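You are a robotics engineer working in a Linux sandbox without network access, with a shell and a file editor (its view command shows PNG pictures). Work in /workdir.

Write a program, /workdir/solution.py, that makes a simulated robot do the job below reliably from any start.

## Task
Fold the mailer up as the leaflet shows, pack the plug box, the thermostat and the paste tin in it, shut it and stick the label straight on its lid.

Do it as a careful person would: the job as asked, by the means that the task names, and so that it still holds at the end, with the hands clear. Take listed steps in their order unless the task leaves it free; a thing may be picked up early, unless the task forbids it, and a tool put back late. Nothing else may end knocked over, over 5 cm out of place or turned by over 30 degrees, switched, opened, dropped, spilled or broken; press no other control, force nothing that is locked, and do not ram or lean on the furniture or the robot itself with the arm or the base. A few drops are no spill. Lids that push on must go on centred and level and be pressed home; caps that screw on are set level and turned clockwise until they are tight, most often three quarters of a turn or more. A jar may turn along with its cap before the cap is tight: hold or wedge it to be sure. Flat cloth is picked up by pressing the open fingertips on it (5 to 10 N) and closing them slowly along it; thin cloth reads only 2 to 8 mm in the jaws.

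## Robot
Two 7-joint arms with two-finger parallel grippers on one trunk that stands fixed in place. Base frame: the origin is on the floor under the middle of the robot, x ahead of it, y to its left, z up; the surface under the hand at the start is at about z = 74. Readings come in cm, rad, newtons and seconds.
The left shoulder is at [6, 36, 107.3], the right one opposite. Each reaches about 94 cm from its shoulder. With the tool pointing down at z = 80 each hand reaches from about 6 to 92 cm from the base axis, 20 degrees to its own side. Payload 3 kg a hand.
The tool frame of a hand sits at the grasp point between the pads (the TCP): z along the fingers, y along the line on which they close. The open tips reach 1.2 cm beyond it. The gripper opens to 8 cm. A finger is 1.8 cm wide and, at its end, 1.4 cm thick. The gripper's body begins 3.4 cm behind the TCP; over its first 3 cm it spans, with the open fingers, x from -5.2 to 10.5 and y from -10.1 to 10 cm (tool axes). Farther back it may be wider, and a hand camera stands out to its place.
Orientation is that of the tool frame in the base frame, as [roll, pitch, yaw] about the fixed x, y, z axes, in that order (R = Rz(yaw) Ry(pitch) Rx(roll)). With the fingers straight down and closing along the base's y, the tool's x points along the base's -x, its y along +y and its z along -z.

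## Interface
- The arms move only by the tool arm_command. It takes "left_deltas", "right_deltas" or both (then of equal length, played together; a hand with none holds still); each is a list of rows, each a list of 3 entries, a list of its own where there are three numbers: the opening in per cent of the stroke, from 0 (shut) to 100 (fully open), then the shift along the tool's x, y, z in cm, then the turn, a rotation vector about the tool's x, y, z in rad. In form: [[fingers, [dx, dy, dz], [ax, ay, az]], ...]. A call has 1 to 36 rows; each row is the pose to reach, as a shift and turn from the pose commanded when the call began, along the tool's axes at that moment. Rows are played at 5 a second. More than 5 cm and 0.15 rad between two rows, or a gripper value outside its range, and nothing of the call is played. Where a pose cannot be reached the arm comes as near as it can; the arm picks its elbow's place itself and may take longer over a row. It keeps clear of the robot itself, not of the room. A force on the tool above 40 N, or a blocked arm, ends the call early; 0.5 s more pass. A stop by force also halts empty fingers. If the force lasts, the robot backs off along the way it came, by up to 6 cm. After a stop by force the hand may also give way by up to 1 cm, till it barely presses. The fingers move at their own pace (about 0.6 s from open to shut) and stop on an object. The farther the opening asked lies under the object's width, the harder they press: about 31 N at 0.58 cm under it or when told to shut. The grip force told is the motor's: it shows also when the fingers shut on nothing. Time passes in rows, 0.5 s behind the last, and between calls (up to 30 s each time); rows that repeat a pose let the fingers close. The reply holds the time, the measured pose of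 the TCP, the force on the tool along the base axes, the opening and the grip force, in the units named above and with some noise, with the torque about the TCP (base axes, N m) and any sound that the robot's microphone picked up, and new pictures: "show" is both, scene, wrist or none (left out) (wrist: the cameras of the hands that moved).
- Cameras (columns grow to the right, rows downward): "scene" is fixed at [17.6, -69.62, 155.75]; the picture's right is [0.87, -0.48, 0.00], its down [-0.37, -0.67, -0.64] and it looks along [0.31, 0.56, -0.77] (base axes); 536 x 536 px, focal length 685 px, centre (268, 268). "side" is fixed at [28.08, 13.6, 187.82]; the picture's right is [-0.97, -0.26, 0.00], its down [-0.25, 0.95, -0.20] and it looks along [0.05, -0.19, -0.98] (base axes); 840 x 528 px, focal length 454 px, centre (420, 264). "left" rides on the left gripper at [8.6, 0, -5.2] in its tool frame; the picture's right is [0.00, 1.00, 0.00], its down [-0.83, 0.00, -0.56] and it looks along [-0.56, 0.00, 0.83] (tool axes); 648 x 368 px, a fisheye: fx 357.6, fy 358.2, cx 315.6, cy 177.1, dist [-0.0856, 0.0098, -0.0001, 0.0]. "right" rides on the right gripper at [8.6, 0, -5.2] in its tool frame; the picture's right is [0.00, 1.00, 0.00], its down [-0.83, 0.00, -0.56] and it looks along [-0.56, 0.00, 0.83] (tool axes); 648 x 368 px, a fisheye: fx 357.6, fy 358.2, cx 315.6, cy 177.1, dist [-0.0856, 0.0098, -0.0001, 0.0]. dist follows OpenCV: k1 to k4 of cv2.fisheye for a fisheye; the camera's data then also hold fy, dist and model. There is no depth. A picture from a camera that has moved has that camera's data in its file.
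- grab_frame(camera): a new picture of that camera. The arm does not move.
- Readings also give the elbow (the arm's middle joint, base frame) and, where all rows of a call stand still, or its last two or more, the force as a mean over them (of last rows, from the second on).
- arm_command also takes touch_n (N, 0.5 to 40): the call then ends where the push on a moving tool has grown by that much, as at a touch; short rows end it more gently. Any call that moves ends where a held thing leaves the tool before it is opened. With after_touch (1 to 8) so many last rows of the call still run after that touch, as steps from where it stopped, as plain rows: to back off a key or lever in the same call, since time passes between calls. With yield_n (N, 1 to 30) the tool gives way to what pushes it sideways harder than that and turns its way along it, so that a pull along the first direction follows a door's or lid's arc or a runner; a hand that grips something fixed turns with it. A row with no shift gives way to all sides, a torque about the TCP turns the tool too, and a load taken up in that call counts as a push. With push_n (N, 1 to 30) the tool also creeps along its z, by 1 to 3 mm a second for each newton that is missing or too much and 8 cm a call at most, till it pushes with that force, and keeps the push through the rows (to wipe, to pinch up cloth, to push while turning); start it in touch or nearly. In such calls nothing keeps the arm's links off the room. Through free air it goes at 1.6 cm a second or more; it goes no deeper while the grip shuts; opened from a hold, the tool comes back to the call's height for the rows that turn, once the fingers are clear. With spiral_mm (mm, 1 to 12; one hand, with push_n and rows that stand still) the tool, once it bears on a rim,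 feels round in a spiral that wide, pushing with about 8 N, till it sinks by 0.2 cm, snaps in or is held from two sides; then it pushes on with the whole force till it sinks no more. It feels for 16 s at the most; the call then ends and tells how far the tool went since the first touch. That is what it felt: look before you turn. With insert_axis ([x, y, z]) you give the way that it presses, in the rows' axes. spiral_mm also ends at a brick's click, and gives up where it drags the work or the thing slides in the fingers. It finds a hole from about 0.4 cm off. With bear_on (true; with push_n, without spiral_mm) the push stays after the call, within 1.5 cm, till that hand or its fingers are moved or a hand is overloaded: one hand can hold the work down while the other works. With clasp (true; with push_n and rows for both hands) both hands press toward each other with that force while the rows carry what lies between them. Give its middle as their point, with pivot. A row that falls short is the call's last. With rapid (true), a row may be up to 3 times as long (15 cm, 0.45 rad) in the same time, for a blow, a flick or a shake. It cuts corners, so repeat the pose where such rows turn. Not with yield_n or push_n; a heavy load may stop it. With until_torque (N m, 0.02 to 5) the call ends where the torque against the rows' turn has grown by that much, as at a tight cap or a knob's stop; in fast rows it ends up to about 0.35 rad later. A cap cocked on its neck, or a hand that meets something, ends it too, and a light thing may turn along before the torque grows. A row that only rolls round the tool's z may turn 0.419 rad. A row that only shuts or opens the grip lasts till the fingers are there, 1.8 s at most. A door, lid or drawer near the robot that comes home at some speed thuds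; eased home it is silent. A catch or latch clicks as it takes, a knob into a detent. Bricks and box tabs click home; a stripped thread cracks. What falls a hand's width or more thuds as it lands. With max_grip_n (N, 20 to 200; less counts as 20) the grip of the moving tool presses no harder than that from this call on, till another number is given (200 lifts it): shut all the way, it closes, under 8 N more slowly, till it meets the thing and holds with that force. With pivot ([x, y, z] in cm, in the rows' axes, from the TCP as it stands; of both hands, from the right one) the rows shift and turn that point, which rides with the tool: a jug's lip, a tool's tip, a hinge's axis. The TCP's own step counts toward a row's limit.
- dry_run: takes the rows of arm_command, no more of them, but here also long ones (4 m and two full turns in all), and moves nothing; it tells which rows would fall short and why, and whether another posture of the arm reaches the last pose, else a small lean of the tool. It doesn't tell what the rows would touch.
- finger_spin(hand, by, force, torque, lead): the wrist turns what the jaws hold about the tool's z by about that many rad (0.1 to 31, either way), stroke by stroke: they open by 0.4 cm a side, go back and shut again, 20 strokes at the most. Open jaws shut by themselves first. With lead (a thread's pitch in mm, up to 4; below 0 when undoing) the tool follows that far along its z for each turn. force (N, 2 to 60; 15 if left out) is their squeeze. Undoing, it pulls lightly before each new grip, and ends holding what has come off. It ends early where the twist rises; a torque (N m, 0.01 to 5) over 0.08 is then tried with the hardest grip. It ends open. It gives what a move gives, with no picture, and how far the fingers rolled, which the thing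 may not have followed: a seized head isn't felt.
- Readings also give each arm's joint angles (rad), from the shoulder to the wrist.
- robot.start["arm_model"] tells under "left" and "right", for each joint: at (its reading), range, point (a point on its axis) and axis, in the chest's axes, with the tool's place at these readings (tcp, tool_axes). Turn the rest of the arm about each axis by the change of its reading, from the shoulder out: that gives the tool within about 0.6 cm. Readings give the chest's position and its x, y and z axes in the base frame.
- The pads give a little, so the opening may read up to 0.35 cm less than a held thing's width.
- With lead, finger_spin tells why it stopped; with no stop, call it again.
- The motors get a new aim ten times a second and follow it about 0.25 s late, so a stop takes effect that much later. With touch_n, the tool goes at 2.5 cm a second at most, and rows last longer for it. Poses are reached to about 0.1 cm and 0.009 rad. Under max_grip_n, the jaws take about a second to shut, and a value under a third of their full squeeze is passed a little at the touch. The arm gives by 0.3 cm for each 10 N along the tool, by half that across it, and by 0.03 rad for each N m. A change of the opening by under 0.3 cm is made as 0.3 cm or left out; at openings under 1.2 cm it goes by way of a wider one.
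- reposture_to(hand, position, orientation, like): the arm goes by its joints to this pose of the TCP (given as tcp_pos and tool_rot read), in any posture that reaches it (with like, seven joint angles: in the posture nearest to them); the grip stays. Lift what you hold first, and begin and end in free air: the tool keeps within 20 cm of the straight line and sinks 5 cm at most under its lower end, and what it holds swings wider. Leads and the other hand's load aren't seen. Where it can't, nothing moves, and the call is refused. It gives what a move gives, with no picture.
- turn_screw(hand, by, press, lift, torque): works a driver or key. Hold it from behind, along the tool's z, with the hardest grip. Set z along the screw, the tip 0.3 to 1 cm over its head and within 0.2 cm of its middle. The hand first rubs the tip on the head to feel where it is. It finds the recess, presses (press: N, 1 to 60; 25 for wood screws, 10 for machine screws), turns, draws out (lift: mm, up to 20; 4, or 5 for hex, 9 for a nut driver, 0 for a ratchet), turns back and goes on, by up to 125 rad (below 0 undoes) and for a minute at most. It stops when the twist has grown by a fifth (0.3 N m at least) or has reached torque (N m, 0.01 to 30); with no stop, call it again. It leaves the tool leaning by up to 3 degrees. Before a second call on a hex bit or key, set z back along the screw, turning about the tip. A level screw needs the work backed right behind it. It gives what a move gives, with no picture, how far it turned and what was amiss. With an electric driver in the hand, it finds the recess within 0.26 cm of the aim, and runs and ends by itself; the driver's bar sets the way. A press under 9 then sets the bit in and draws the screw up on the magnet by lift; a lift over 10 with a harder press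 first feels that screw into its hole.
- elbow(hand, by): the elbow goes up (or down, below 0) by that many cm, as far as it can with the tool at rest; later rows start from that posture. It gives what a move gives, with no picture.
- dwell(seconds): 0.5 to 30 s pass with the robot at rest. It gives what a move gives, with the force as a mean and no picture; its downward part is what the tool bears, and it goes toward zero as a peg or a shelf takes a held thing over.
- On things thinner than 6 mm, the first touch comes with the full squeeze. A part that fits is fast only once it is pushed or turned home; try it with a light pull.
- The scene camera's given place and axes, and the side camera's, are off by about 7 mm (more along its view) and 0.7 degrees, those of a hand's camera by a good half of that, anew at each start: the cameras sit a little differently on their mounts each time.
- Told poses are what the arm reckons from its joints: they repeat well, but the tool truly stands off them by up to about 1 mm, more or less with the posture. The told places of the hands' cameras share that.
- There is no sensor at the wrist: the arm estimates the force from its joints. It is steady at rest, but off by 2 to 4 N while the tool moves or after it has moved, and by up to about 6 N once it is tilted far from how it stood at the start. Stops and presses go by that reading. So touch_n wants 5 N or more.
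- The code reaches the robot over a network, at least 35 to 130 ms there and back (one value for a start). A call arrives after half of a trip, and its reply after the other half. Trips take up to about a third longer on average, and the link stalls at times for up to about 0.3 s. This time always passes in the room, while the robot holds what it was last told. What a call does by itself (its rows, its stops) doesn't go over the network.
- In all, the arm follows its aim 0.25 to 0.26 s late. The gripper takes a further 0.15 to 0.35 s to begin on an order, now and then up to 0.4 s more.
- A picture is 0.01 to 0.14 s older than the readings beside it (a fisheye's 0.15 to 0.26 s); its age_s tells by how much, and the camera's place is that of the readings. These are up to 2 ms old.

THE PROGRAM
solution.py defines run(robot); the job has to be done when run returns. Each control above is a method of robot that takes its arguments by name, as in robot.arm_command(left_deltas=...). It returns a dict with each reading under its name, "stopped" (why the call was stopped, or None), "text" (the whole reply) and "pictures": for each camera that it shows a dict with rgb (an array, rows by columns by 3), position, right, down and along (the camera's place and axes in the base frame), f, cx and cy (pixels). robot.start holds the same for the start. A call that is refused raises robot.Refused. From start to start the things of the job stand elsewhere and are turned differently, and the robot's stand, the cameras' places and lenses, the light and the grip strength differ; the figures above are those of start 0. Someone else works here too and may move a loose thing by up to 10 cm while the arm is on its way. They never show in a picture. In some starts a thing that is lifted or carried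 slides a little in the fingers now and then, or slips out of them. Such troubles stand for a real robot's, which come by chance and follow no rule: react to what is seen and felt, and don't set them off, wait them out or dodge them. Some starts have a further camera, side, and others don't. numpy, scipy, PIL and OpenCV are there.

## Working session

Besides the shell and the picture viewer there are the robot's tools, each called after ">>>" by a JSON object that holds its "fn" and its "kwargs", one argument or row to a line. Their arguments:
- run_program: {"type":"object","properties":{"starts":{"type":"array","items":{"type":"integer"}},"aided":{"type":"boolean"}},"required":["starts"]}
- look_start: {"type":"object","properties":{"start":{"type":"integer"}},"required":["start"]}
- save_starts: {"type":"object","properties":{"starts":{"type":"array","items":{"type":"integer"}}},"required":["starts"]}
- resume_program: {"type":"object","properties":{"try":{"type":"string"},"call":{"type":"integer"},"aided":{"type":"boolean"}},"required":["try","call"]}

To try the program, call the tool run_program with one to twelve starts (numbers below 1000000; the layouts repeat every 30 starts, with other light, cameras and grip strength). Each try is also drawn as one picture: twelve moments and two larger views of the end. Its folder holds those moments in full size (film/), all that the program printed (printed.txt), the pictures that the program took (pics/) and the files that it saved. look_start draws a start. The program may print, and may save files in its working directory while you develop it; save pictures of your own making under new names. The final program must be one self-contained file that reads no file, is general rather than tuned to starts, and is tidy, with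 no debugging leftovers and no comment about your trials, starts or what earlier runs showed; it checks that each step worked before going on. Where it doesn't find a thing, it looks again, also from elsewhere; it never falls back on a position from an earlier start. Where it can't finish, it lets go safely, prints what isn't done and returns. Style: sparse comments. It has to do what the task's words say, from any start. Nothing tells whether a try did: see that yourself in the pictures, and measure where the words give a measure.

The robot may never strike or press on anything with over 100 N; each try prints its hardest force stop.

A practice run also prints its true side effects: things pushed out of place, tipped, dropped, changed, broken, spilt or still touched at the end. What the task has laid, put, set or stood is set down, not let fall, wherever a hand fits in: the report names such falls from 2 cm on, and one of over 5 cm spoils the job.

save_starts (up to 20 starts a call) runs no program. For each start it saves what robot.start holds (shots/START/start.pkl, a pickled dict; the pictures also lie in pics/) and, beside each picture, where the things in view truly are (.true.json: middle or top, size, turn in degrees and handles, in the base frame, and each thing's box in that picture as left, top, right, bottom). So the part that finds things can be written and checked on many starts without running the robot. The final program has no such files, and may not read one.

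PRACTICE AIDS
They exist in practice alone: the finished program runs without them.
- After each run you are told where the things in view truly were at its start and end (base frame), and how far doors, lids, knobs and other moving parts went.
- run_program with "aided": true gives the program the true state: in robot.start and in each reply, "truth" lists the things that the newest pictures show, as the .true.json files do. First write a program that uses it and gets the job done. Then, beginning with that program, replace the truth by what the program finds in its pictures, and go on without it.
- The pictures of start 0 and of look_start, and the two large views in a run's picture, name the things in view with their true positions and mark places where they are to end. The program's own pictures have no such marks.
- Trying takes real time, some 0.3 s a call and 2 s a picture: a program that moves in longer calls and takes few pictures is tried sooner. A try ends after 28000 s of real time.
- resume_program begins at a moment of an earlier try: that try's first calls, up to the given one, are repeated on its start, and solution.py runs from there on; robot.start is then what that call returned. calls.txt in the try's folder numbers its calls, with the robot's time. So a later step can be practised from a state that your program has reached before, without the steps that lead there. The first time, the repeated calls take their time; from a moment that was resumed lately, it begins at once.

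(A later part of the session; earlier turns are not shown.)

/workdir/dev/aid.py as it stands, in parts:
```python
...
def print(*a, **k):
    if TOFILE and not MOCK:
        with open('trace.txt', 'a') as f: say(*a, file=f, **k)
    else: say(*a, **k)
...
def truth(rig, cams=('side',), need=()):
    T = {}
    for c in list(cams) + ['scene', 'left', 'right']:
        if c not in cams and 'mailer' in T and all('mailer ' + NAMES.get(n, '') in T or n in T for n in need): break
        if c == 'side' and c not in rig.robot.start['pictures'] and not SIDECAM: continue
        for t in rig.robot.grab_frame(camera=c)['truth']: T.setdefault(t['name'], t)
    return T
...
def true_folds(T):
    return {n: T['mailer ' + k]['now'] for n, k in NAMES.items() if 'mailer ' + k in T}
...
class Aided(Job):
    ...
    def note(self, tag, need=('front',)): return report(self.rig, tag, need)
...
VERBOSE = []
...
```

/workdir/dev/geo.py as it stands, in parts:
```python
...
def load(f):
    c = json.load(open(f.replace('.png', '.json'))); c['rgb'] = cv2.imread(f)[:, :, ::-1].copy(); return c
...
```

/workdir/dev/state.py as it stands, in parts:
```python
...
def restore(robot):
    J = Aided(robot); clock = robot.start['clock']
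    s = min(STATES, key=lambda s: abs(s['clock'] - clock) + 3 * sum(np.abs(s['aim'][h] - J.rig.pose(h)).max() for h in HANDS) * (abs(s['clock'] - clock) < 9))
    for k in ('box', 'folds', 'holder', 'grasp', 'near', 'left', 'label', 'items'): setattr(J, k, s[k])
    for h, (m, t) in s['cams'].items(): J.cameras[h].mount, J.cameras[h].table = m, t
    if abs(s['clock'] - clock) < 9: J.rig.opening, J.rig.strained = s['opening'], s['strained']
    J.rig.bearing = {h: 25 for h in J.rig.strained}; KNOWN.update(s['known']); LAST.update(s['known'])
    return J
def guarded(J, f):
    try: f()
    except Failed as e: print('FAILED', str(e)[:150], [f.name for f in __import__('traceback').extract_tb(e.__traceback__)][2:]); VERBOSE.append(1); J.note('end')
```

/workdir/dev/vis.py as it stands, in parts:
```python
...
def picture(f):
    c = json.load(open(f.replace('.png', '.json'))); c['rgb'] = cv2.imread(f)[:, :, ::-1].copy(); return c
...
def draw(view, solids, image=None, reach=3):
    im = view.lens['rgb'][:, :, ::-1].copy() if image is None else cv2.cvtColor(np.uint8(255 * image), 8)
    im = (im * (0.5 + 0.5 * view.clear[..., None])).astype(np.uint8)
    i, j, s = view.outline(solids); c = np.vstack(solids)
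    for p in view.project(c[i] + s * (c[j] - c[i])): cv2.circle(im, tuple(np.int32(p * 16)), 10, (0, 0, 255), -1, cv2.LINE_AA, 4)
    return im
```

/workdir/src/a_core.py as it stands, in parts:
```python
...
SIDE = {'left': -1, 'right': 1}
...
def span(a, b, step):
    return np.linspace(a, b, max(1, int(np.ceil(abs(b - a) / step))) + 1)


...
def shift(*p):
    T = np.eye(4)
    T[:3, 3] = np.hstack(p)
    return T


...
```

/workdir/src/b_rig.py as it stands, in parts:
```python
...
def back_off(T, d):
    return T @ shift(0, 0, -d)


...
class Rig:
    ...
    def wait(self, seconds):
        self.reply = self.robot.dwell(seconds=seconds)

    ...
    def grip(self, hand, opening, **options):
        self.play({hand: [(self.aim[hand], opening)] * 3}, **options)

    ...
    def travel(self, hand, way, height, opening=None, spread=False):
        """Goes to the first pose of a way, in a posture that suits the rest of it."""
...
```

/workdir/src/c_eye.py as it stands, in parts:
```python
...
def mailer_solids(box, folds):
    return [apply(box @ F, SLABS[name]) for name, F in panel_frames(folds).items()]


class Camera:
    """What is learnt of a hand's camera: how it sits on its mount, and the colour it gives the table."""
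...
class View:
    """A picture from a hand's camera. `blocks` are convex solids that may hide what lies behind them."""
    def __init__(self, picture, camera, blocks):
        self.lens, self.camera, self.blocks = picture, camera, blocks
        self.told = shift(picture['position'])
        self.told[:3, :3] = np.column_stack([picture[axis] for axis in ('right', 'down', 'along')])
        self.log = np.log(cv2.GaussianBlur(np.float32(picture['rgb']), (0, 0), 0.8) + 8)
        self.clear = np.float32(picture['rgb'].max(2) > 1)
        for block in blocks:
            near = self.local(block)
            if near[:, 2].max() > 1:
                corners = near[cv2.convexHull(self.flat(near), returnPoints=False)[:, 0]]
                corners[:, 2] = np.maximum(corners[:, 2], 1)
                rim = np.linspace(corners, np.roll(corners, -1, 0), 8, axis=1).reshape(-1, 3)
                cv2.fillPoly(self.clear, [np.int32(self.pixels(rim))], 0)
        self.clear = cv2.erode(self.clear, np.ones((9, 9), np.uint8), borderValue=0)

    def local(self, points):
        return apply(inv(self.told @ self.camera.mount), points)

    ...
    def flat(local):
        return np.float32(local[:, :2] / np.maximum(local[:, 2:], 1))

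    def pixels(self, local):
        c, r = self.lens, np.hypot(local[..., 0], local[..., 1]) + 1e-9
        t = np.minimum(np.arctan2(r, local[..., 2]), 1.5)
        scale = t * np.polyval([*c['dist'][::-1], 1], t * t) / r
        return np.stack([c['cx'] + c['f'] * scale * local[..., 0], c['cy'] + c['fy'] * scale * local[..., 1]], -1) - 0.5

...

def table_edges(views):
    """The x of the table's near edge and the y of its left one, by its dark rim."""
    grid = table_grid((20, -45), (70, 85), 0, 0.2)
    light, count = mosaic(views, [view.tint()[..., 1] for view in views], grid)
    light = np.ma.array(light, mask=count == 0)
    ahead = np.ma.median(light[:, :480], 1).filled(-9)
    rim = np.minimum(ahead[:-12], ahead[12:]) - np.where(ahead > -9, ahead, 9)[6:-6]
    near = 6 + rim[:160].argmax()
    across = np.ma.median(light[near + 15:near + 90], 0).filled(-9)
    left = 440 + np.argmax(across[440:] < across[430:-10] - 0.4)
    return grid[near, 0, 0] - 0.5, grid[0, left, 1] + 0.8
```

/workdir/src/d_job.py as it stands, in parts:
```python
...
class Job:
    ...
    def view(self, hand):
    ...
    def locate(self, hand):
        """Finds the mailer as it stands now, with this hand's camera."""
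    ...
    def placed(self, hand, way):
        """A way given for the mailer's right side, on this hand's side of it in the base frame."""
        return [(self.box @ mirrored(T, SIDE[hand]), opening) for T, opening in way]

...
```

```bash
cd /workdir; cat dev/aid.py dev/mock.py dev/q1.py dev/vis.py dev/state.py dev/res.py
```

```text
# ---------------------------------------------------------------- dev aids
np.set_printoptions(suppress=True, precision=2, linewidth=200)
NAMES = {'front': 'front wall', 'back': 'back wall', 'lid': 'lid', 'tuck': 'tuck flap'}
for _s in HANDS:
    NAMES.update({f'{_s} {a}': f'{_s} {b}' for a, b in (('front ear', 'front ear'), ('back ear', 'back ear'), ('wing', 'lid wing'), ('outer', 'outer wall'), ('top', 'wall top'), ('inner', 'inner wall'))})
SOUNDS = []; LAST = {}; QUIET = []; TOFILE = []; say = print
def print(*a, **k):
    if TOFILE and not MOCK:
        with open('trace.txt', 'a') as f: say(*a, file=f, **k)
    else: say(*a, **k)
_play = Rig.play
def _heard(self, *a, **k):
    try: return _play(self, *a, **k)
    except Stopped as e:
        if 'changed by' not in str(e): print('STOP', str(e)[:100])
        raise
    finally: SOUNDS.extend(' <%s>' % x[:70] for x in self.reply['text'].splitlines() if re.search('sound|click|hear|thud', x))
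Rig.play = _heard
KNOWN = {}; MOCK = False; SIDECAM = []
def truth(rig, cams=('side',), need=()):
    T = {}
    for c in list(cams) + ['scene', 'left', 'right']:
        if c not in cams and 'mailer' in T and all('mailer ' + NAMES.get(n, '') in T or n in T for n in need): break
        if c == 'side' and c not in rig.robot.start['pictures'] and not SIDECAM: continue
        for t in rig.robot.grab_frame(camera=c)['truth']: T.setdefault(t['name'], t)
    return T
def true_box(T):
    m = T['mailer']; yaw = m['yaw']; v = 0
    for n in ('front', 'back', 'left outer', 'right outer'):
        t = T.get('mailer ' + NAMES[n])
        if t: v += complex(*t['axis'][:2]) / complex(*PANELS[n][2][:2])
    if v: yaw = np.degrees(np.angle(v))
    return on_table(*m['centre'][:2], yaw)
def true_folds(T):
    return {n: T['mailer ' + k]['now'] for n, k in NAMES.items() if 'mailer ' + k in T}
def report(rig, tag, need=(), cams=('side',), terse=False):
    T = truth(rig, cams, need); B = true_box(T); f = true_folds(T); KNOWN.update(f)
    ab = lambda n: ''.join(w[0] for w in n.split()).upper() if ' ' in n else n
    s = '%s: box %s %.1f z%.2f t%s |' % (tag, B[:2, 3], yaw_of(B), T['mailer']['centre'][2] - 74.15, T['mailer']['tilt'])
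    s += ' '.join('%s=%.0f' % (ab(n), a) for n, a in f.items() if abs(a - LAST.get(n, 0)) > 4 or n in need); LAST.update({n: a for n, a in f.items() if abs(a - LAST.get(n, 0)) > 4})
    s += ''.join(' z%s=%.1f' % (ab(n), T['mailer ' + NAMES[n]]['centre'][2] - 74.15) for n in need if 'mailer ' + NAMES[n] in T and tag == 'tilted')
    for h in HANDS:
        p = apply(inv(B), rig.pose(h)[:3, 3])
        if np.linalg.norm(p) < 33 and h not in QUIET and not terse: s += ' | %s %s F%s w%.2f' % (h[0], p, np.round(rig.force(h) @ B[:3, :3]).astype(int), rig.width(h))
    print(s + ''.join(SOUNDS), end='' if terse else '\n'); SOUNDS.clear(); return B
def eye(at, target, down):
    a = unit(np.array(target, float) - at); return tool(np.array(at, float), a, np.cross(down, a)) @ inv(CAMERA)
class Aided(Job):
    def __init__(self, robot):
        global JOB
        JOB = self; Job.__init__(self, robot); self.rig.strained = {h for h in HANDS if np.linalg.norm(self.rig.force(h)) > 9}
        if not MOCK: __import__('pickle').dump({k: v for k, v in robot.start.items() if k != 'pictures'}, open('resume.pkl', 'wb'))
    def note(self, tag, need=('front',)): return report(self.rig, tag, need)
    def sync(self, tag='sync', need=()):
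        self.box = report(self.rig, tag, need); self.folds.update(KNOWN)
        h = getattr(self, 'holder', None)
        if h and not MOCK: self.grasp = inv(self.box @ front_at(self.folds['front'])) @ self.rig.pose(h)
        return self.box
def insist(f):
    for k in range(5):
        try: return f()
        except Stopped as e: print('insist', str(e)[:60])
VERBOSE = []
def _note(self, tag, need=('front',)):
    if VERBOSE or tag in ('88', 'curled', 'pinned', 'pinched', 'leg', 'last', 'rocked', 'pressed', '42', '59', '69', 'down', 'off', 'on', 'shut'): return report(self.rig, tag, need)
Aided.note = _note
def _tell(self, tag, F):
    if MOCK: return
    for c in ('right', 'side', 'left', 'scene'):
        try: t = {t['name']: t for t in self.rig.robot.grab_frame(camera=c)['truth']}.get('label')
        except self.rig.robot.Refused: continue
        if t: return print(tag, apply(inv(F), t['centre']), 'yaw %.1f' % wrap(t['yaw'] - yaw_of(F)), 'tilt', t['tilt'], np.array(t['foot_top_z']) - F[2, 3], self.rig.width('right'))
Aided.tell = _tell
LOG = []
def save(self, **more):
    if MOCK: return
    import pickle
    LOG.append(dict(box=self.box, folds=dict(self.folds), holder=self.holder, grasp=self.grasp, near=self.near, left=self.left, label=self.label, items=dict(self.items), clock=self.rig.reply['clock'],
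                    cams={h: (c.mount, c.table) for h, c in self.cameras.items()}, aim=dict(self.rig.aim), opening=dict(self.rig.opening), strained=set(self.rig.strained), **more))
    pickle.dump(LOG, open('log.pkl', 'wb'))
def _locate(self, hand):
    before, folds = self.box, dict(self.folds); caller = __import__('sys')._getframe(1)
    view, share = Job.locate(self, hand)
    if MOCK: return view, share
    T = truth(self.rig, (hand,)); tag = 'L%d' % len(LOG)
    if 'mailer' in T:
        B = report(self.rig, tag, (), (hand, 'scene'), terse=True); D = inv(B) @ self.box; M = inv(B) @ before
        print('   moved %.1f %.1f %.1f err %.2f %.2f %.1f share %.2f' % (*M[:2, 3], yaw_of(M), *D[:2, 3], yaw_of(D), share), *['%s:%.0f/%.0f' % (n, a, KNOWN[n]) for n, a in self.seen.items() if abs(a - KNOWN.get(n, a)) > 8])
    else: B = None; print(tag, self.box[:2, 3], yaw_of(self.box), share)
    save(self, hand=hand, lens=view.lens, blocks=view.blocks, before=before, prior=folds, true=B, known=dict(KNOWN))
    if B is not None and (np.linalg.norm(D[:2, 3]) > 0.6 or abs(yaw_of(D)) > 2.5): print('OVERRIDE'); self.sync()
    return view, share
Aided.locate = _locate
def _regain(self, hand, need=('front',)):
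    B = self.sync('resume', need); self.rig.opening[hand] = 0; self.holder = hand; self.grasp = inv(B @ front_at(self.folds['front'])) @ self.rig.pose(hand)
Aided.regain = _regain
"""kinematic stand-in for the robot: python dev/mock.py START [yaw x y]"""
import sys, pickle, json, glob, copy, numpy as np
from scipy.spatial.transform import Rotation
S = {}; exec(open('/workdir/solution.py').read(), S)
import functools; _bp = S['box_points']; _C = {}
def _cached(b, g):
    k = (np.round(b, 1).tobytes(), g)
    if k not in _C: _C[k] = _bp(b, g)
    return _C[k]
S['box_points'] = _cached
S['MOCK'] = True; SEEN = set(); NOTES = {}; FACES = {n: S['outer_face'](n, .8) + (0, 0, .15) for n in S['PANELS']}
class Robot:
    class Refused(Exception): pass
    def __init__(s, n):
        s.start = pickle.load(open(f'/workdir/shots/{n}/start.pkl', 'rb')); s.T = {}
        for f in glob.glob(f'/workdir/shots/{n}/pics/*.true.json'):
            for t in json.load(open(f))['things']: s.T.setdefault(t['name'], t)
        s.T = {k: v for k, v in s.T.items() if 'now' not in v}
        s.arms = {h: S['Arm'](s.start, h) for h in S['HANDS']}; s.r = dict(s.start); s.n = 0; s.t = 0; s.busy = None
        s.q = {h: np.array(s.start[h + '_joint angles']) for h in s.arms}; s.P = {}
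        for h in s.arms:
            s.P[h] = S['shift'](s.start[h + '_tcp_pos']); s.P[h][:3, :3] = Rotation.from_euler('xyz', s.start[h + '_tool_rot']).as_matrix()
    def arm_command(s, **a):
        s.n += 1; rows = {h: a[h + '_deltas'] for h in s.arms if h + '_deltas' in a}; P0 = dict(s.P); worst = 99; notes = {}
        for i in range(len(next(iter(rows.values())))):
            s.t += .2
            for h, r in rows.items():
                g, d, w = r[i]; D = S['shift'](d); D[:3, :3] = Rotation.from_rotvec(w).as_matrix(); T = P0[h] @ D
                E = S['inv'](s.P[h]) @ T; assert np.linalg.norm(E[:3, 3]) <= 5 and np.linalg.norm(S['rotvec'](E)) <= .15 and 0 <= g <= 100 and len(r) <= 36
                q = s.arms[h].solve(T, s.q[h])
                if q is None:
                    notes[h[0] + ':UNREACH'] = 0
                else: s.q[h] = q
                s.P[h] = T; s.r[h + "_grip_width"] = max(.3, g * .08)
                if i % 2 or i == len(r) - 1: s.check(h, T, g, notes)
            A, B = (s.arms[h].balls(s.q[h]) for h in s.arms)
            worst = min(worst, (np.linalg.norm(A[:, None, :3] - B[None, :, :3], axis=2) - A[:, None, 3] - B[None, :, 3]).min())
            hh = S['box_distance'](S['apply'](S['inv'](s.P['left']) @ s.P['right'], S['box_points'](S['hand_boxes'](100)[6:], 2)), S['hand_boxes'](100)[6:]).min()
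            if hh < 0: notes['hands'] = min(hh, notes.get('hands', 9))
        if worst < 2.5: notes['arms'] = worst
        where = '/'.join([f.name for f in __import__('traceback').extract_stack() if f.filename == '<string>' and f.name not in ('play', '_heard', 'go', '<lambda>', 'push', 'insist', 'grip', 'travel')][-2:])
        if __import__('os').environ.get('TRACE') and __import__('re').search(__import__('os').environ['TRACE'], where): print('mock', where, list(rows), '%.1f' % worst, *['%s %.0f' % (s.q[h].round(1), s.arms[h].swivel(s.q[h])) for h in s.arms])
        for k, v in notes.items():
            if (where.split('/')[-1], k.split(':')[-1]) in (('fold_tuck', 'tuck'), ('fold_tuck', 'lid'), ('shut_lid', 'tuck'), ('relax', 'tuck')) or where.endswith('take_label') and v > -1.2: continue
            if v < {'arms': float(__import__('os').environ.get('ARMS', 0.7)), 'tips': .2}.get(k.split(':')[-1], 9): d = NOTES.setdefault(where, {}); d[k] = min(v, d.get(k, 9))
        for h in s.arms:
            s.r[h + '_tcp_pos'] = s.P[h][:3, 3].tolist(); s.r[h + '_tool_rot'] = Rotation.from_matrix(s.P[h][:3, :3]).as_euler('xyz').tolist(); s.r[h + '_joint angles'] = s.q[h].tolist()
        fr = sys._getframe()
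        while fr:
            if fr.f_code.co_name == 'pick' and g == 0: s.r[fr.f_locals['hand'] + '_grip_width'] = S['ITEMS'][fr.f_locals['name']][1]
            fr = fr.f_back
        s.r['left_mean force'] = s.r['right_mean force'] = 0
        s.r['stopped'] = None; s.r['text'] = 'heard: click'; return dict(s.r)
    def check(s, h, T, g, notes):
        boxes = np.vstack([S['hand_boxes'](g), [((-4.2, -4.2, -29), (4.2, 4.2, -10.4))]]); d = {}
        corners = S['apply'](T, S['box_points'](boxes, 2.5)); d['table'] = S['apply'](T, S['box_points'](boxes[6:], 99))[:, 2].min() - 74
        d['tips'] = corners[:, 2].min() - 74 + .45
        f = s.T['label']; d['feeder'] = S['gap_to_feeder'](S['shift'](f['centre']) @ S['turn'](S['EZ'], f['yaw']), corners) - .5
        if 'hook' in ''.join(x.name for x in __import__('traceback').extract_stack()) or T[0, 3] < EDGES[0] + 3: d.pop('tips')
        for n in S['ITEMS']:
            c = np.array(s.T[n]['centre']); near = corners[corners[:, 2] < 74 + s.T[n]['size'][2]]
            if len(near) and n != s.busy: d[n] = np.linalg.norm(near[:, :2] - c[:2], axis=1).min() - (2.5 if n == 'plug box' else 2.6)
        J = S.get('JOB')
        if J:
            F = S['panel_frames'](J.folds)
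            for n, P in FACES.items(): d[n] = S['box_distance'](S['apply'](S['inv'](T) @ J.box @ F[n], P), boxes[6:]).min()
            if __import__('os').environ.get('FINGERS'):
                for n, P in FACES.items(): d['f ' + n] = S['box_distance'](S['apply'](S['inv'](T) @ J.box @ F[n], P), boxes[:6]).min() + .3
        B = s.arms[h].balls(s.q[h])[2:-4]; d['Wtable'] = (B[:, 2] - B[:, 3]).min() - 74
        if J: P = J.obstacles(); d['Wobst'] = (np.linalg.norm(P[:, None] - B[:, :3], axis=2) - B[:, 3]).min()
        for k, v in d.items():
            if v < -.1: notes[h[0] + ':' + k] = min(v, notes.get(h[0] + ':' + k, 9))
    def reposture_to(s, hand, position, orientation, like):
        s.n += 1; s.t += 1.5; a = s.arms[hand]; q = a.solve(s.P[hand], np.array(like)); dev = np.linalg.norm((a.forward((q + s.q[hand]) / 2)[0] - s.P[hand])[:3, 3])
        if dev > 4: NOTES.setdefault('swing', {})['dev'] = max(dev, NOTES.get('swing', {}).get('dev', 0))
        s.q[hand] = q; s.r[hand + '_joint angles'] = q.tolist(); return dict(s.r)
    def dwell(s, seconds): s.t += seconds; return dict(s.r)
    def grab_frame(s, camera): return dict(s.r, truth=list(s.T.values()), pictures={camera: None})
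r = Robot(int(sys.argv[1])); EDGES = json.load(open('/workdir/dev/edges.json'))[sys.argv[1]]
if __import__('os').environ.get('FROM'):
    r.start = pickle.load(open(__import__('os').environ['FROM'], 'rb')); r.r = dict(r.start)
    for h in r.arms:
        r.q[h] = np.array(r.start[h + '_joint angles']); r.P[h] = S['shift'](r.start[h + '_tcp_pos']); r.P[h][:3, :3] = Rotation.from_euler('xyz', r.start[h + '_tool_rot']).as_matrix()
if len(sys.argv) > 2: r.T['mailer'].update(yaw=float(sys.argv[2]), centre=[float(sys.argv[3]), float(sys.argv[4]), 74.1])
if __import__('os').environ.get('PARKED'):
    for n, x in (('plug box', 46), ('paste tin', 57), ('thermostat', 66)): r.T[n].update(centre=[x, 54, 75], yaw=0)
S['KNOWN'].update(json.loads(__import__('os').environ.get('FOLDS', '{}')))
def report(rig, *a, **k):
    if getattr(r, 'synced', 0): S['KNOWN'].clear(); return S['JOB'].box
    r.synced = 1; return S['true_box'](r.T)
S['report'] = report
_t = S['Rig'].touch
TRUE = [S['true_box'](r.T)]; J = S['Job']; r.synced = 1
S.update(learn_table_colour=lambda v: 0, spot_blank=lambda v: (TRUE[0], 1), calibrate=lambda v, b: (b, 1), table_edges=lambda v: EDGES)
def _spot(name, view, low, high):
    t = r.T[name]; return 1, S['on_table'](*t['centre'][:2], {'plug box': S['wrap'](t['yaw'], 180) - 90, 'label': t['yaw']}.get(name, -90))
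S.update(spot=_spot, track=lambda view, box, folds: (box, folds, 1))
def _pack(self, name, hand):
    r.busy = name
    return lambda: (r.T[name].update(centre=[0, 200, 0]), setattr(r, 'busy', None))
J.view = lambda self, hand: 1; J.locate_blank = lambda self, views: setattr(self, 'box', TRUE[0])
def wrapped(name, before):
    f = getattr(J, name)
    def g(self, *a, **k): after = before(self, *a); out = f(self, *a, **k); after and after(); return out
    setattr(J, name, g)
def _drag(self, last): TRUE[0] = S['blank_at'](*last); r.log += ' >%.0f,%.0f,%.0f' % tuple(last)
def _park(self, name, place):
    x, y = place[:2, 3]
    r.busy = name; r.log += ' %s(%.0f,%.0f)' % (name[:2], x, y)
    return lambda: (r.T[name].update(centre=[x, y, 75], yaw=0), setattr(r, 'busy', None))
r.log = ''; wrapped('drag', _drag); wrapped('park', _park); wrapped('pack', _pack)
if __import__('os').environ.get('FROM') or len(sys.argv) > 2: r.synced = 0
try: S['run'](r)
except S['Failed'] as e: print('mock FAILED', e, [f.name for f in __import__('traceback').extract_tb(e.__traceback__)][2:])
print('mock', sys.argv[1], r.log, end=' '); print(r.n, 'c', *['| %s: %s' % (w, ' '.join('%s %.1f' % kv for kv in d.items())) for w, d in NOTES.items()])

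def run(robot):
    J = Aided(robot); TOFILE.append(1)
    try:
        J.survey(); J.fold_up(); J.fill(); J.shut(); J.stick()
    except Failed as e:
        if MOCK: raise
        say('FAILED', str(e)[:150], [f.name for f in __import__('traceback').extract_tb(e.__traceback__)][1:]); VERBOSE.append(1); J.note('end')
    if MOCK: robot.log = '=%.0f,%.0f t%.0f' % (*J.box[:2, 3], robot.t)
exec(open('/workdir/dev/lab.py').read())
import time
def picture(f):
    c = json.load(open(f.replace('.png', '.json'))); c['rgb'] = cv2.imread(f)[:, :, ::-1].copy(); return c
def own_blocks(pic, opening=100):
    T = shift(pic['position']); T[:3, :3] = np.column_stack([pic[a] for a in ('right', 'down', 'along')]); T = T @ inv(CAMERA)
    return [apply(T, box_points([b], 99)) for b in hand_boxes(opening)[:7]]
def survey(run):
    cams = {h: Camera() for h in HANDS}; views = []
    for h in HANDS:
        vs = [View(p, cams[h], own_blocks(p)) for p in map(picture, [f for f in sorted(glob.glob(f'{run}/pics/*_{h}.png'))[1:4]])]
        learn_table_colour(vs[0]); views += vs
    return cams, views
def draw(view, solids, image=None, reach=3):
    im = view.lens['rgb'][:, :, ::-1].copy() if image is None else cv2.cvtColor(np.uint8(255 * image), 8)
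    im = (im * (0.5 + 0.5 * view.clear[..., None])).astype(np.uint8)
    i, j, s = view.outline(solids); c = np.vstack(solids)
    for p in view.project(c[i] + s * (c[j] - c[i])): cv2.circle(im, tuple(np.int32(p * 16)), 10, (0, 0, 255), -1, cv2.LINE_AA, 4)
    return im

from numpy import array, float32
STATES = [{'box': array([[ 0.01007,  0.99995,  0.     , 46.17317],
       [-0.99995,  0.01007,  0.     ,  6.13515],
       [ 0.     ,  0.     ,  1.     , 74.     ],
       [ 0.     ,  0.     ,  0.     ,  1.     ]]), 'folds': {'front': 89, 'left front ear': 90, 'left back ear': 90, 'left outer': 90, 'right front ear': 90, 'right back ear': 90, 'right outer': 90, 'back': 89, 'right top': 90, 'right inner': 90, 'left top': 90, 'left inner': 90, 'right wing': 81, 'left wing': 81, 'tuck': 80, 'lid': -12}, 'holder': None, 'grasp': array([[ -0.98592,   0.00299,   0.16719,  -7.23273],
       [  0.16721,   0.01123,   0.98586, -12.18002],
       [  0.00107,   0.99993,  -0.01157,   0.15   ],
       [  0.     ,   0.     ,   0.     ,   1.     ]]), 'near': np.float64(30.099999999999962), 'left': np.float64(59.800000000001475), 'label': array([[  0.25038,   0.96815,   0.     ,  61.49   ],
       [ -0.96815,   0.25038,   0.     , -30.68   ],
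       [  0.     ,   0.     ,   1.     ,  81.5    ],
       [  0.     ,   0.     ,   0.     ,   1.     ]]), 'items': {}, 'clock': 982.4, 'cams': {'left': (array([[ 1.     ,  0.00184,  0.00057,  0.09505],
       [-0.00184,  0.99999,  0.00369, -0.21556],
       [-0.00056, -0.00369,  0.99999, -0.37012],
       [ 0.     ,  0.     ,  0.     ,  1.     ]]), array([4.93016, 4.88503, 4.74387], dtype=float32)), 'right': (array([[ 1.     ,  0.00003,  0.00176,  0.41668],
       [-0.00004,  1.     ,  0.00191,  0.39002],
       [-0.00176, -0.00191,  1.     , -0.28938],
       [ 0.     ,  0.     ,  0.     ,  1.     ]]), array([4.97368, 4.91835, 4.77449], dtype=float32))}, 'aim': {'left': array([[ -0.     ,   1.     ,   0.     ,  49.1159 ],
       [  1.     ,  -0.     ,   0.00013,  24.11621],
       [  0.00013,  -0.     ,  -1.     , 106.61845],
       [  0.     ,   0.     ,   0.     ,   1.     ]]), 'right': array([[ 0.01972, -0.99958,  0.0213 , 38.54   ],
       [-0.90454, -0.00876,  0.42631, -3.97   ],
       [-0.42594, -0.02767, -0.90433, 81.61   ],
       [ 0.     ,  0.     ,  0.     ,  1.     ]])}, 'opening': {'left': 100.0, 'right': 100.0}, 'strained': {'right'}, 'hand': 'left', 'known': {'left front ear': 89.5, 'left back ear': 81.5, 'left outer': 89.6, 'left top': 90.8, 'left inner': 88.5, 'right back ear': 89.5, 'right wing': 83.9, 'right outer': 90.0, 'right top': 91.0, 'right inner': 88.4, 'front': 89.6, 'back': 89.3, 'right front ear': 89.5, 'lid': -14.9, 'left wing': 83.1, 'tuck': 81.6}}]

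def restore(robot):
    J = Aided(robot); clock = robot.start['clock']
    s = min(STATES, key=lambda s: abs(s['clock'] - clock) + 3 * sum(np.abs(s['aim'][h] - J.rig.pose(h)).max() for h in HANDS) * (abs(s['clock'] - clock) < 9))
    for k in ('box', 'folds', 'holder', 'grasp', 'near', 'left', 'label', 'items'): setattr(J, k, s[k])
    for h, (m, t) in s['cams'].items(): J.cameras[h].mount, J.cameras[h].table = m, t
    if abs(s['clock'] - clock) < 9: J.rig.opening, J.rig.strained = s['opening'], s['strained']
    J.rig.bearing = {h: 25 for h in J.rig.strained}; KNOWN.update(s['known']); LAST.update(s['known'])
    return J
def guarded(J, f):
    try: f()
    except Failed as e: print('FAILED', str(e)[:150], [f.name for f in __import__('traceback').extract_tb(e.__traceback__)][2:]); VERBOSE.append(1); J.note('end')
"""python dev/res.py RUN:K ... -> dev/state.py with those logged states (picked at run time by the clock), prints the calls"""
import sys, glob, pickle, numpy as np
np.set_printoptions(precision=5, suppress=True); out = []
for a in sys.argv[1:]:
    run, k = a.split(':'); d = glob.glob('/workdir/runs/%s' % run)[0]; L = pickle.load(open(d + '/log.pkl', 'rb'))[int(k)]
    s = {k: v for k, v in L.items() if k not in ('lens', 'blocks', 'before', 'prior', 'true')}
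    calls = [l.split() for l in open(d + '/calls.txt') if l[0].isdigit()]
    n = min((abs(float(c[1]) - s['clock']), int(c[0])) for c in calls if c[3] != 'grab_frame')[1]
    print(run, 'call', n, 'clock', s['clock']); out.append(s)
open('/workdir/dev/state.py', 'w').write('\nfrom numpy import array, float32\nSTATES = %r\n' % out + '''
def restore(robot):
    J = Aided(robot); clock = robot.start['clock']
    s = min(STATES, key=lambda s: abs(s['clock'] - clock) + 3 * sum(np.abs(s['aim'][h] - J.rig.pose(h)).max() for h in HANDS) * (abs(s['clock'] - clock) < 9))
    for k in ('box', 'folds', 'holder', 'grasp', 'near', 'left', 'label', 'items'): setattr(J, k, s[k])
    for h, (m, t) in s['cams'].items(): J.cameras[h].mount, J.cameras[h].table = m, t
    if abs(s['clock'] - clock) < 9: J.rig.opening, J.rig.strained = s['opening'], s['strained']
    J.rig.bearing = {h: 25 for h in J.rig.strained}; KNOWN.update(s['known']); LAST.update(s['known'])
    return J
def guarded(J, f):
    try: f()
    except Failed as e: print('FAILED', str(e)[:150], [f.name for f in __import__('traceback').extract_tb(e.__traceback__)][2:]); VERBOSE.append(1); J.note('end')
''')
```

```bash
cd /workdir; ls runs | tail -14; for n in 31 38; do echo == $n; grep -nE '^L(1[4-9]|2)' runs/104_$n/trace.txt | cut -c1-190; done
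```

```text
102_start29
103_start4
104_start30
104_start31
104_start32
104_start33
104_start35
104_start36
104_start37
104_start38
105_start0
105_start2
105_start6
105_start8
== 31
== 38grep: runs/104_31/trace.txt: No such file or directory
grep: runs/104_38/trace.txt: No such file or directory
```

```bash
cd /workdir; for n in 31 38; do echo == $n; grep -nE '^L(1[4-9]|2)' runs/104_start$n/trace.txt | cut -c1-190; done; python dev/res.py 104_start31:14 104_start31:15 104_start36:14 104_start36:15 104_start38:15 104_start30:15
```

```text
== 31
5:L2: box [50.3  8.8] -90.0 z0.05 t0 |front=89 LFE=83   moved -0.2 -0.1 -0.1 err -0.18 -0.09 -0.1 share 0.98
26:L14: box [50.5  9.1] -90.6 z-0.05 t0 |   moved -0.1 -0.1 -0.0 err -0.06 -0.05 -0.0 share 0.98 left back ear:90/80
27:L15: box [50.5  9.1] -90.6 z-0.05 t0 |   moved -0.1 -0.0 -0.0 err -0.23 0.06 -0.5 share 0.98 left back ear:90/80
29:L16: box [50.8  9.3] -88.3 z-0.05 t0 |RW=81   moved -0.0 -0.2 -2.8 err -0.22 -0.04 -0.5 share 0.98 left back ear:90/80
30:L17: box [50.8  9.3] -88.3 z-0.05 t0 |   moved -0.2 -0.0 -0.5 err -0.07 0.03 -0.1 share 1.00 left back ear:90/80
32:L18: box [51.   9.3] -89.4 z-0.05 t0 |lid=-16 tuck=83 LW=81   moved -0.1 -0.2 1.1 err -0.21 0.04 -0.5 share 0.99 left back ear:90/80
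33:L19: box [51.   9.3] -89.4 z-0.05 t0 |   moved -0.2 0.0 -0.5 err -0.16 -0.00 -0.3 share 0.99 left back ear:90/80
== 38
5:L2: box [50.4  6.1] -90.0 z0.05 t0 |front=90 LFE=84   moved 0.0 0.1 -0.2 err 0.10 0.12 -0.4 share 0.99
26:L14: box [51.   6.2] -91.1 z-0.05 t0 |   moved 0.1 0.0 -0.2 err 0.07 0.04 -0.2 share 0.98 left back ear:90/82
27:L15: box [51.   6.2] -91.1 z-0.05 t0 |   moved 0.1 0.0 -0.2 err 0.04 0.15 -0.7 share 0.99 left back ear:90/82
29:L16: box [51.   6.2] -91.1 z-0.05 t0 |RW=83   moved 0.0 0.1 -0.7 err 0.04 0.05 -0.5 share 0.98 left back ear:90/82
30:L17: box [51.   6.2] -91.1 z-0.05 t0 |   moved 0.0 0.1 -0.5 err 0.09 0.14 -0.1 share 0.99 left back ear:90/82
32:L18: box [51.3  6.1] -92.9 z-0.05 t0 |lid=-16 tuck=83 LW=81   moved 0.0 -0.2 1.6 err 0.02 0.10 -0.4 share 0.98 left back ear:90/82
33:L19: box [51.3  6.1] -92.9 z-0.05 t0 |   moved 0.0 0.1 -0.4 err 0.16 0.15 -0.1 share 0.99 left back ear:90/82
42:L20: box [51.2  6.2] -91.1 z-0.05 t0 |lid=81 tuck=97   moved 0.3 0.2 -1.8 err 0.10 0.12 -0.6 share 1.00 left back ear:90/82 lid:90/81
44:L21: box [51.2  6.2] -91.1 z-0.05 t0 |   moved 0.1 0.1 -0.6 err 0.13 0.10 -0.6 share 1.00 left back ear:90/82 lid:90/81
104_start31 call 429 clock 788.7
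104_start31 call 442 clock 804.6
104_start36 call 452 clock 801.1
104_start36 call 468 clock 821.6
104_start38 call 439 clock 798.9
104_start30 call 500 clock 905.7
```

```bash
cd /workdir; cat > dev/w1.py <<'EOF'

def run(robot):
    J = restore(robot); rig = J.rig; VERBOSE.append(1); QUIET.append('left')
    def go():
        hand = 'right'; N = ['lid', hand + ' wing']
        J.locate(hand)
        roll = J.placed(hand, map(wing_pinch, span(0, 100, 6)))
        push = J.placed(hand, map(wing_push, span(100, 146, 4)))
        G = roll[0][0]
        rig.travel(hand, [back_off(G, 4)] + [T for T, _ in roll + push], 103, 45)
        rig.go(hand, [G], step=1); rig.grip(hand, 0, max_grip_n=20); rig.go(hand, roll); J.note('rolled', N)
        for top, hold in ((146, 5), (146, 12), (146, 30), (153, 10), (160, 10)):
            push = J.placed(hand, map(wing_push, span(100, top, 4)))
            rig.go(hand, push, step=0.5); J.note('over %d' % top, N); rig.wait(hold)
            rig.go(hand, push[::-1] + [shift(1.8 * SIDE[hand] * J.box[:3, 0]) @ push[0][0]], step=1)
            rig.wait(2); T = truth(rig, ('side',), N); print('  hold', hold, [round(true_folds(T)[n], 1) for n in N])
        rig.wait(30); T = truth(rig, ('side',), N); print('  later', [round(true_folds(T)[n], 1) for n in N])
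    guarded(J, go)
EOF
./rs w1 104_start31:15
```

```text
104_start31 call 442 clock 804.6
```

>>> {"fn": "resume_program", "kwargs": {
  "try": "104_start31",
  "call": 442,
  "aided": true
}}

```text
start 31: the program ran to its end; ended at 978 s after 47 calls; force stops 0; side effects: order box left roll is still touched; picture: runs/106_start31/film.png
truly, at the start (base frame, cm): mailer middle [48.1, 6.6, 74.1], turned -126.0 degrees; plug box middle [42.7, 36.3, 74.9], turned -67.0 degrees; mailer inside top [48.4, 6.4, 74.3], turned -126.0 degrees; thermostat middle [59.2, 41.5, 76.2], turned -114.0 degrees; paste tin middle [65.4, 30.3, 75.2], turned -70.0 degrees; label middle [48.5, -37.0, 81.5], turned -78.0 degrees; mailer right back ear middle [48.8, -8.3, 74.1], turned to 0.0 degrees (shut 90.0, open 0.0); mailer right outer wall middle [40.8, -3.6, 74.1], turned to 0.0 degrees (shut 90.0, open 0.0); mailer right wall top middle [38.7, -6.5, 74.1], turned to 0.0 degrees (shut 90.0, open 0.0); mailer back wall middle [55.8, 1.1, 74.1], turned to -0.0 degrees (shut 90.0, open 0.0); mailer right lid wing middle [57.1, -12.9, 74.1], turned to 0.0 degrees (shut 90.0, open 0.0); mailer right inner wall middle [36.6, -9.4, 74.1], turned to 0.0 degrees (shut 90.0, open 0.0); mailer lid middle [63.3, -4.3, 74.1], turned to -0.0 degrees (shut 90.0, open 0.0); mailer right front ear middle [33.7, 2.5, 74.1], turned to -0.0 degrees (shut 90.0, open 0.0); mailer front wall middle [40.5, 12.1, 74.1], turned to 0.0 degrees (shut 90.0, open 0.0); mailer left back ear middle [62.5, 10.7, 74.1], turned to 0.0 degrees (shut 90.0, open 0.0)
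truly, at the end (base frame, cm): mailer middle [50.6, 9.2, 74.1], turned -90.0 degrees; plug box middle [51.0, 12.4, 75.2], turned -1.0 degrees; mailer inside top [51.0, 9.2, 74.3], turned -90.0 degrees; thermostat middle [47.8, 7.7, 76.5], turned -119.0 degrees; paste tin middle [52.7, 6.2, 75.5], turned -71.0 degrees; label middle [48.5, -37.0, 81.5], turned -78.0 degrees; mailer right lid wing middle [54.6, 1.1, 86.8], turned to 91.3 degrees (shut 90.0, open 0.0); mailer left front ear middle [47.2, 18.2, 77.3], turned to 90.0 degrees (shut 90.0, open 0.0); mailer lid middle [57.0, 9.2, 86.6], turned to -1.4 degrees (shut 90.0, open 0.0); mailer right wall top middle [50.6, 0.2, 80.7], turned to 88.7 degrees (shut 90.0, open 0.0); mailer tuck flap middle [57.3, 9.2, 95.5], turned to 0.0 degrees (shut 90.0, open 0.0); mailer front wall middle [44.5, 9.2, 77.4], turned to 90.3 degrees (shut 90.0, open 0.0); mailer left outer wall middle [50.6, 18.5, 77.4], turned to 90.4 degrees (shut 90.0, open 0.0); mailer left inner wall middle [50.6, 17.8, 77.4], turned to 87.7 degrees (shut 90.0, open 0.0); mailer left wall top middle [50.6, 18.1, 80.6], turned to 91.6 degrees (shut 90.0, open 0.0); mailer right back ear middle [54.0, 0.2, 77.3], turned to 89.5 degrees (shut 90.0, open 0.0)
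truly, parts that move: mailer right back ear turns from 90 (shut) to 0 (open) degrees: 0 at the start, 0 to 140.6 on the way, 89.5 at the end; mailer right outer wall turns from 90 (shut) to 0 (open) degrees: 0 at the start, -0.2 to 90.4 on the way, 89.6 at the end; mailer right wall top turns from 90 (shut) to 0 (open) degrees: 0 at the start, 0 to 98 on the way, 88.7 at the end; mailer back wall turns from 90 (shut) to 0 (open) degrees: -0 at the start, -0 to 89.8 on the way, 89 at the end; mailer right lid wing turns from 90 (shut) to 0 (open) degrees: 0 at the start, 0 to 153.3 on the way, 91.3 at the end; mailer right inner wall turns from 90 (shut) to 0 (open) degrees: 0 at the start, 0 to 102 on the way, 90.7 at the end; mailer lid turns from 90 (shut) to 0 (open) degrees: -0 at the start, -4 to -0 on the way, -1.4 at the end; mailer right front ear turns from 90 (shut) to 0 (open) degrees: -0 at the start, -3.9 to 144.4 on the way, 89.5 at the end
L0: box [50.5  9.2] -90.6 z-0.05 t0 |LBE=90   moved -0.1 0.1 -0.5 err -0.22 0.13 -0.7 share 0.99
rolled: box [50.5  9.2] -90.6 z-0.05 t0 |lid=-1 RW=101 | r [ 7.43  2.35 15.47] F[ 7 -1  2] w0.27
over 146: box [50.5  9.2] -90.6 z-0.05 t0 |lid=-3 RW=144 | r [ 1.55  2.63 15.45] F[ 4 -2  0] w5.58
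  hold 5 [-1.5, 84.0]
over 146: box [50.5  9.2] -90.6 z-0.05 t0 |lid=-2 RW=145 | r [ 1.51  2.66 15.45] F[ 3 -3  1] w5.58
  hold 12 [-1.5, 86.1]
over 146: box [50.5  9.2] -90.6 z-0.05 t0 |lid=-3 RW=143 | r [ 1.54  2.63 15.47] F[ 4 -2  0] w5.58
  hold 30 [-1.5, 86.1]
over 153: box [50.6  9.2] -90.0 z-0.05 t0 |lid=-2 RW=150 | r [ 1.23  3.   15.43] F[ 4 -3  0] w5.58
  hold 10 [-1.5, 89.6]
over 160: box [50.6  9.2] -90.0 z-0.05 t0 |lid=-4 RW=153 | r [ 1.04  3.52 15.43] F[ 4 -2 -1] w5.58
  hold 10 [-1.5, 91.3]
  later [-1.4, 91.3]
```

```bash
cd /workdir; cp -r src bak/src_106
python - <<'EOF'
import re
p='src/c_eye.py'; s=open(p).read()
s=s.replace('''        self.clear = np.float32(picture['rgb'].max(2) > 1)
        for block in blocks:
            near = self.local(block)
            if near[:, 2].max() > 1:
                corners = near[cv2.convexHull(self.flat(near), returnPoints=False)[:, 0]]
                corners[:, 2] = np.maximum(corners[:, 2], 1)
                rim = np.linspace(corners, np.roll(corners, -1, 0), 8, axis=1).reshape(-1, 3)
                cv2.fillPoly(self.clear, [np.int32(self.pixels(rim))], 0)
        self.clear = cv2.erode(self.clear, np.ones((9, 9), np.uint8), borderValue=0)
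''','''        clear = np.float32((picture['rgb'].max(2) > 1) & ~self.covered(blocks))
        self.clear = cv2.erode(clear, np.ones((9, 9), np.uint8), borderValue=0)

    def covered(self, solids):
        """The pixels that these convex solids take up."""
        mask = np.zeros(self.log.shape[:2], np.uint8)
        for near in map(self.local, solids):
            if near[:, 2].max() > 1:
                corners = near[cv2.convexHull(self.flat(near), returnPoints=False)[:, 0]]
                corners[:, 2] = np.maximum(corners[:, 2], 1)
                rim = np.linspace(corners, np.roll(corners, -1, 0), 8, axis=1).reshape(-1, 3)
                cv2.fillPoly(mask, [np.int32(np.round(self.pixels(rim)))], 1)
        return mask > 0
''')
s=s.replace('''def table_edges(views):''','''def fold_seen(view, box, folds, name, lowest=-30):
    """The angle of one panel at which the mailer's silhouette best covers the card in the picture."""
    card = (2 * view.card() - 1) * view.clear

    def score(angle):
        return card[view.covered(mailer_solids(box, {**folds, name: angle}))].sum() - 3 * abs(angle - folds[name])

    return max(range(lowest, 101, 2), key=score)


def table_edges(views):''')
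open(p,'w').write(s)
EOF
cat > dev/fs.py <<'EOF'
exec(open('/workdir/dev/vis.py').read())
import pickle, sys
for run in sys.argv[1:]:
    L = pickle.load(open(f'runs/{run}/log.pkl', 'rb')); out = []
    for k, e in enumerate(L):
        if 'lens' not in e: continue
        c = Camera(); c.mount, c.table = e['cams'][e['hand']]; v = View(e['lens'], c, e['blocks'])
        new = [n for n in e['prior'] if not k or abs(e['prior'][n] - L[k - 1]['prior'].get(n, 0)) > 10]
        for n in new:
            if n.split()[-1] in ('top', 'inner') or k in (11, 13): continue
            a = fold_seen(v, e['box'], e['prior'], n); z = fold_seen(v, e['box'], {**e['prior'], n: 0}, n)
            out.append('%d%s %s %d,%d/%.0f' % (k, e['hand'][0], ''.join(w[0] for w in n.split()).upper(), a, z, e['known'].get(n, -99)))
    print(run, ' | '.join(out))
EOF
cat dev/lab.py; ./mk q1; python dev/fs.py 104_start30 104_start36 104_start38 104_start31
```

```text
exec(open('/workdir/dev/gap.py').read())
import pickle
def things(n):
    th = {}
    for f in glob.glob(f'/workdir/shots/{n}/pics/*.true.json'):
        for t in json.load(open(f))['things']: th.setdefault(t['name'], t)
    return th
def start(n): return pickle.load(open(f'/workdir/shots/{n}/start.pkl', 'rb'))
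104_start30 0l F 72,72/69 | 1l F 84,84/82 | 2l LFE 80,30/83 | 3l LBE 84,68/80 | 4r LO 20,16/24 | 5r RFE 80,26/83 | 6r RBE 80,66/82 | 7r RO 26,26/24 | 8r B 90,90/89 | 9r RO 90,86/90 | 16r RW 80,14/84 | 18r LW 70,0/83 | 18r T 78,0/82 | 18r L -14,-14/-15 | 20l L 90,6/91
104_start36 0l F 72,72/71 | 1l F 84,84/83 | 2l LFE 80,28/83 | 3l LBE 80,66/81 | 4r LO 24,24/25 | 5r RFE 82,28/83 | 6r RBE 82,66/81 | 7r RO 24,24/22 | 8r B 90,90/89 | 9r RO 90,88/90 | 16r RW 80,10/83 | 18r LW 74,0/84 | 18r T 66,10/82 | 18r L -14,-14/-15 | 20l L 48,48/55
104_start38 0l F 72,72/71 | 1l F 84,84/82 | 2l LFE 80,28/84 | 3l LBE 80,66/82 | 4r LO 22,22/25 | 5r RFE 82,30/84 | 6r RBE 84,66/80 | 7r RO 26,26/24 | 8r B 90,90/90 | 9r RO 90,88/90 | 16r RW 80,10/83 | 18r LW 64,0/81 | 18r T 62,0/83 | 18r L -16,-16/-16 | 20l L 90,8/81
104_start31 0l F 72,72/71 | 1l F 84,84/83 | 2l LFE 80,28/83 | 3l LBE 80,66/80 | 4r LO 20,20/25 | 5r RFE 80,28/84 | 6r RBE 80,66/82 | 7r RO 28,28/26 | 8r B 88,88/89 | 9r RO 90,88/90 | 16r RW 80,14/81 | 18r LW 62,0/81 | 18r T 66,0/83 | 18r L -16,-16/-16
```

```bash
cd /workdir; cat > dev/fs2.py <<'EOF'
exec(open('/workdir/dev/vis.py').read())
import pickle, sys
ims = []
for a in sys.argv[1:]:
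    run, k = a.split(':'); e = pickle.load(open(f'runs/{run}/log.pkl', 'rb'))[int(k)]
    c = Camera(); c.mount, c.table = e['cams'][e['hand']]; v = View(e['lens'], c, e['blocks'])
    ims.append(draw(v, mailer_solids(e['box'], e['prior']))); print(a, fold_seen(v, e['box'], e['prior'], 'lid'), e['known']['lid'])
ims += [ims[0] * 0] * (len(ims) % 2)
cv2.imwrite('pics/a.png', np.vstack([np.hstack(ims[i:i + 2]) for i in range(0, len(ims), 2)]))
EOF
python dev/fs2.py 104_start38:20 104_start38:21 104_start38:18 104_start36:20
```

```text
104_start38:20 90 80.9
104_start38:21 90 80.9
104_start38:18 -16 -15.7
104_start36:20 48 55.4
```

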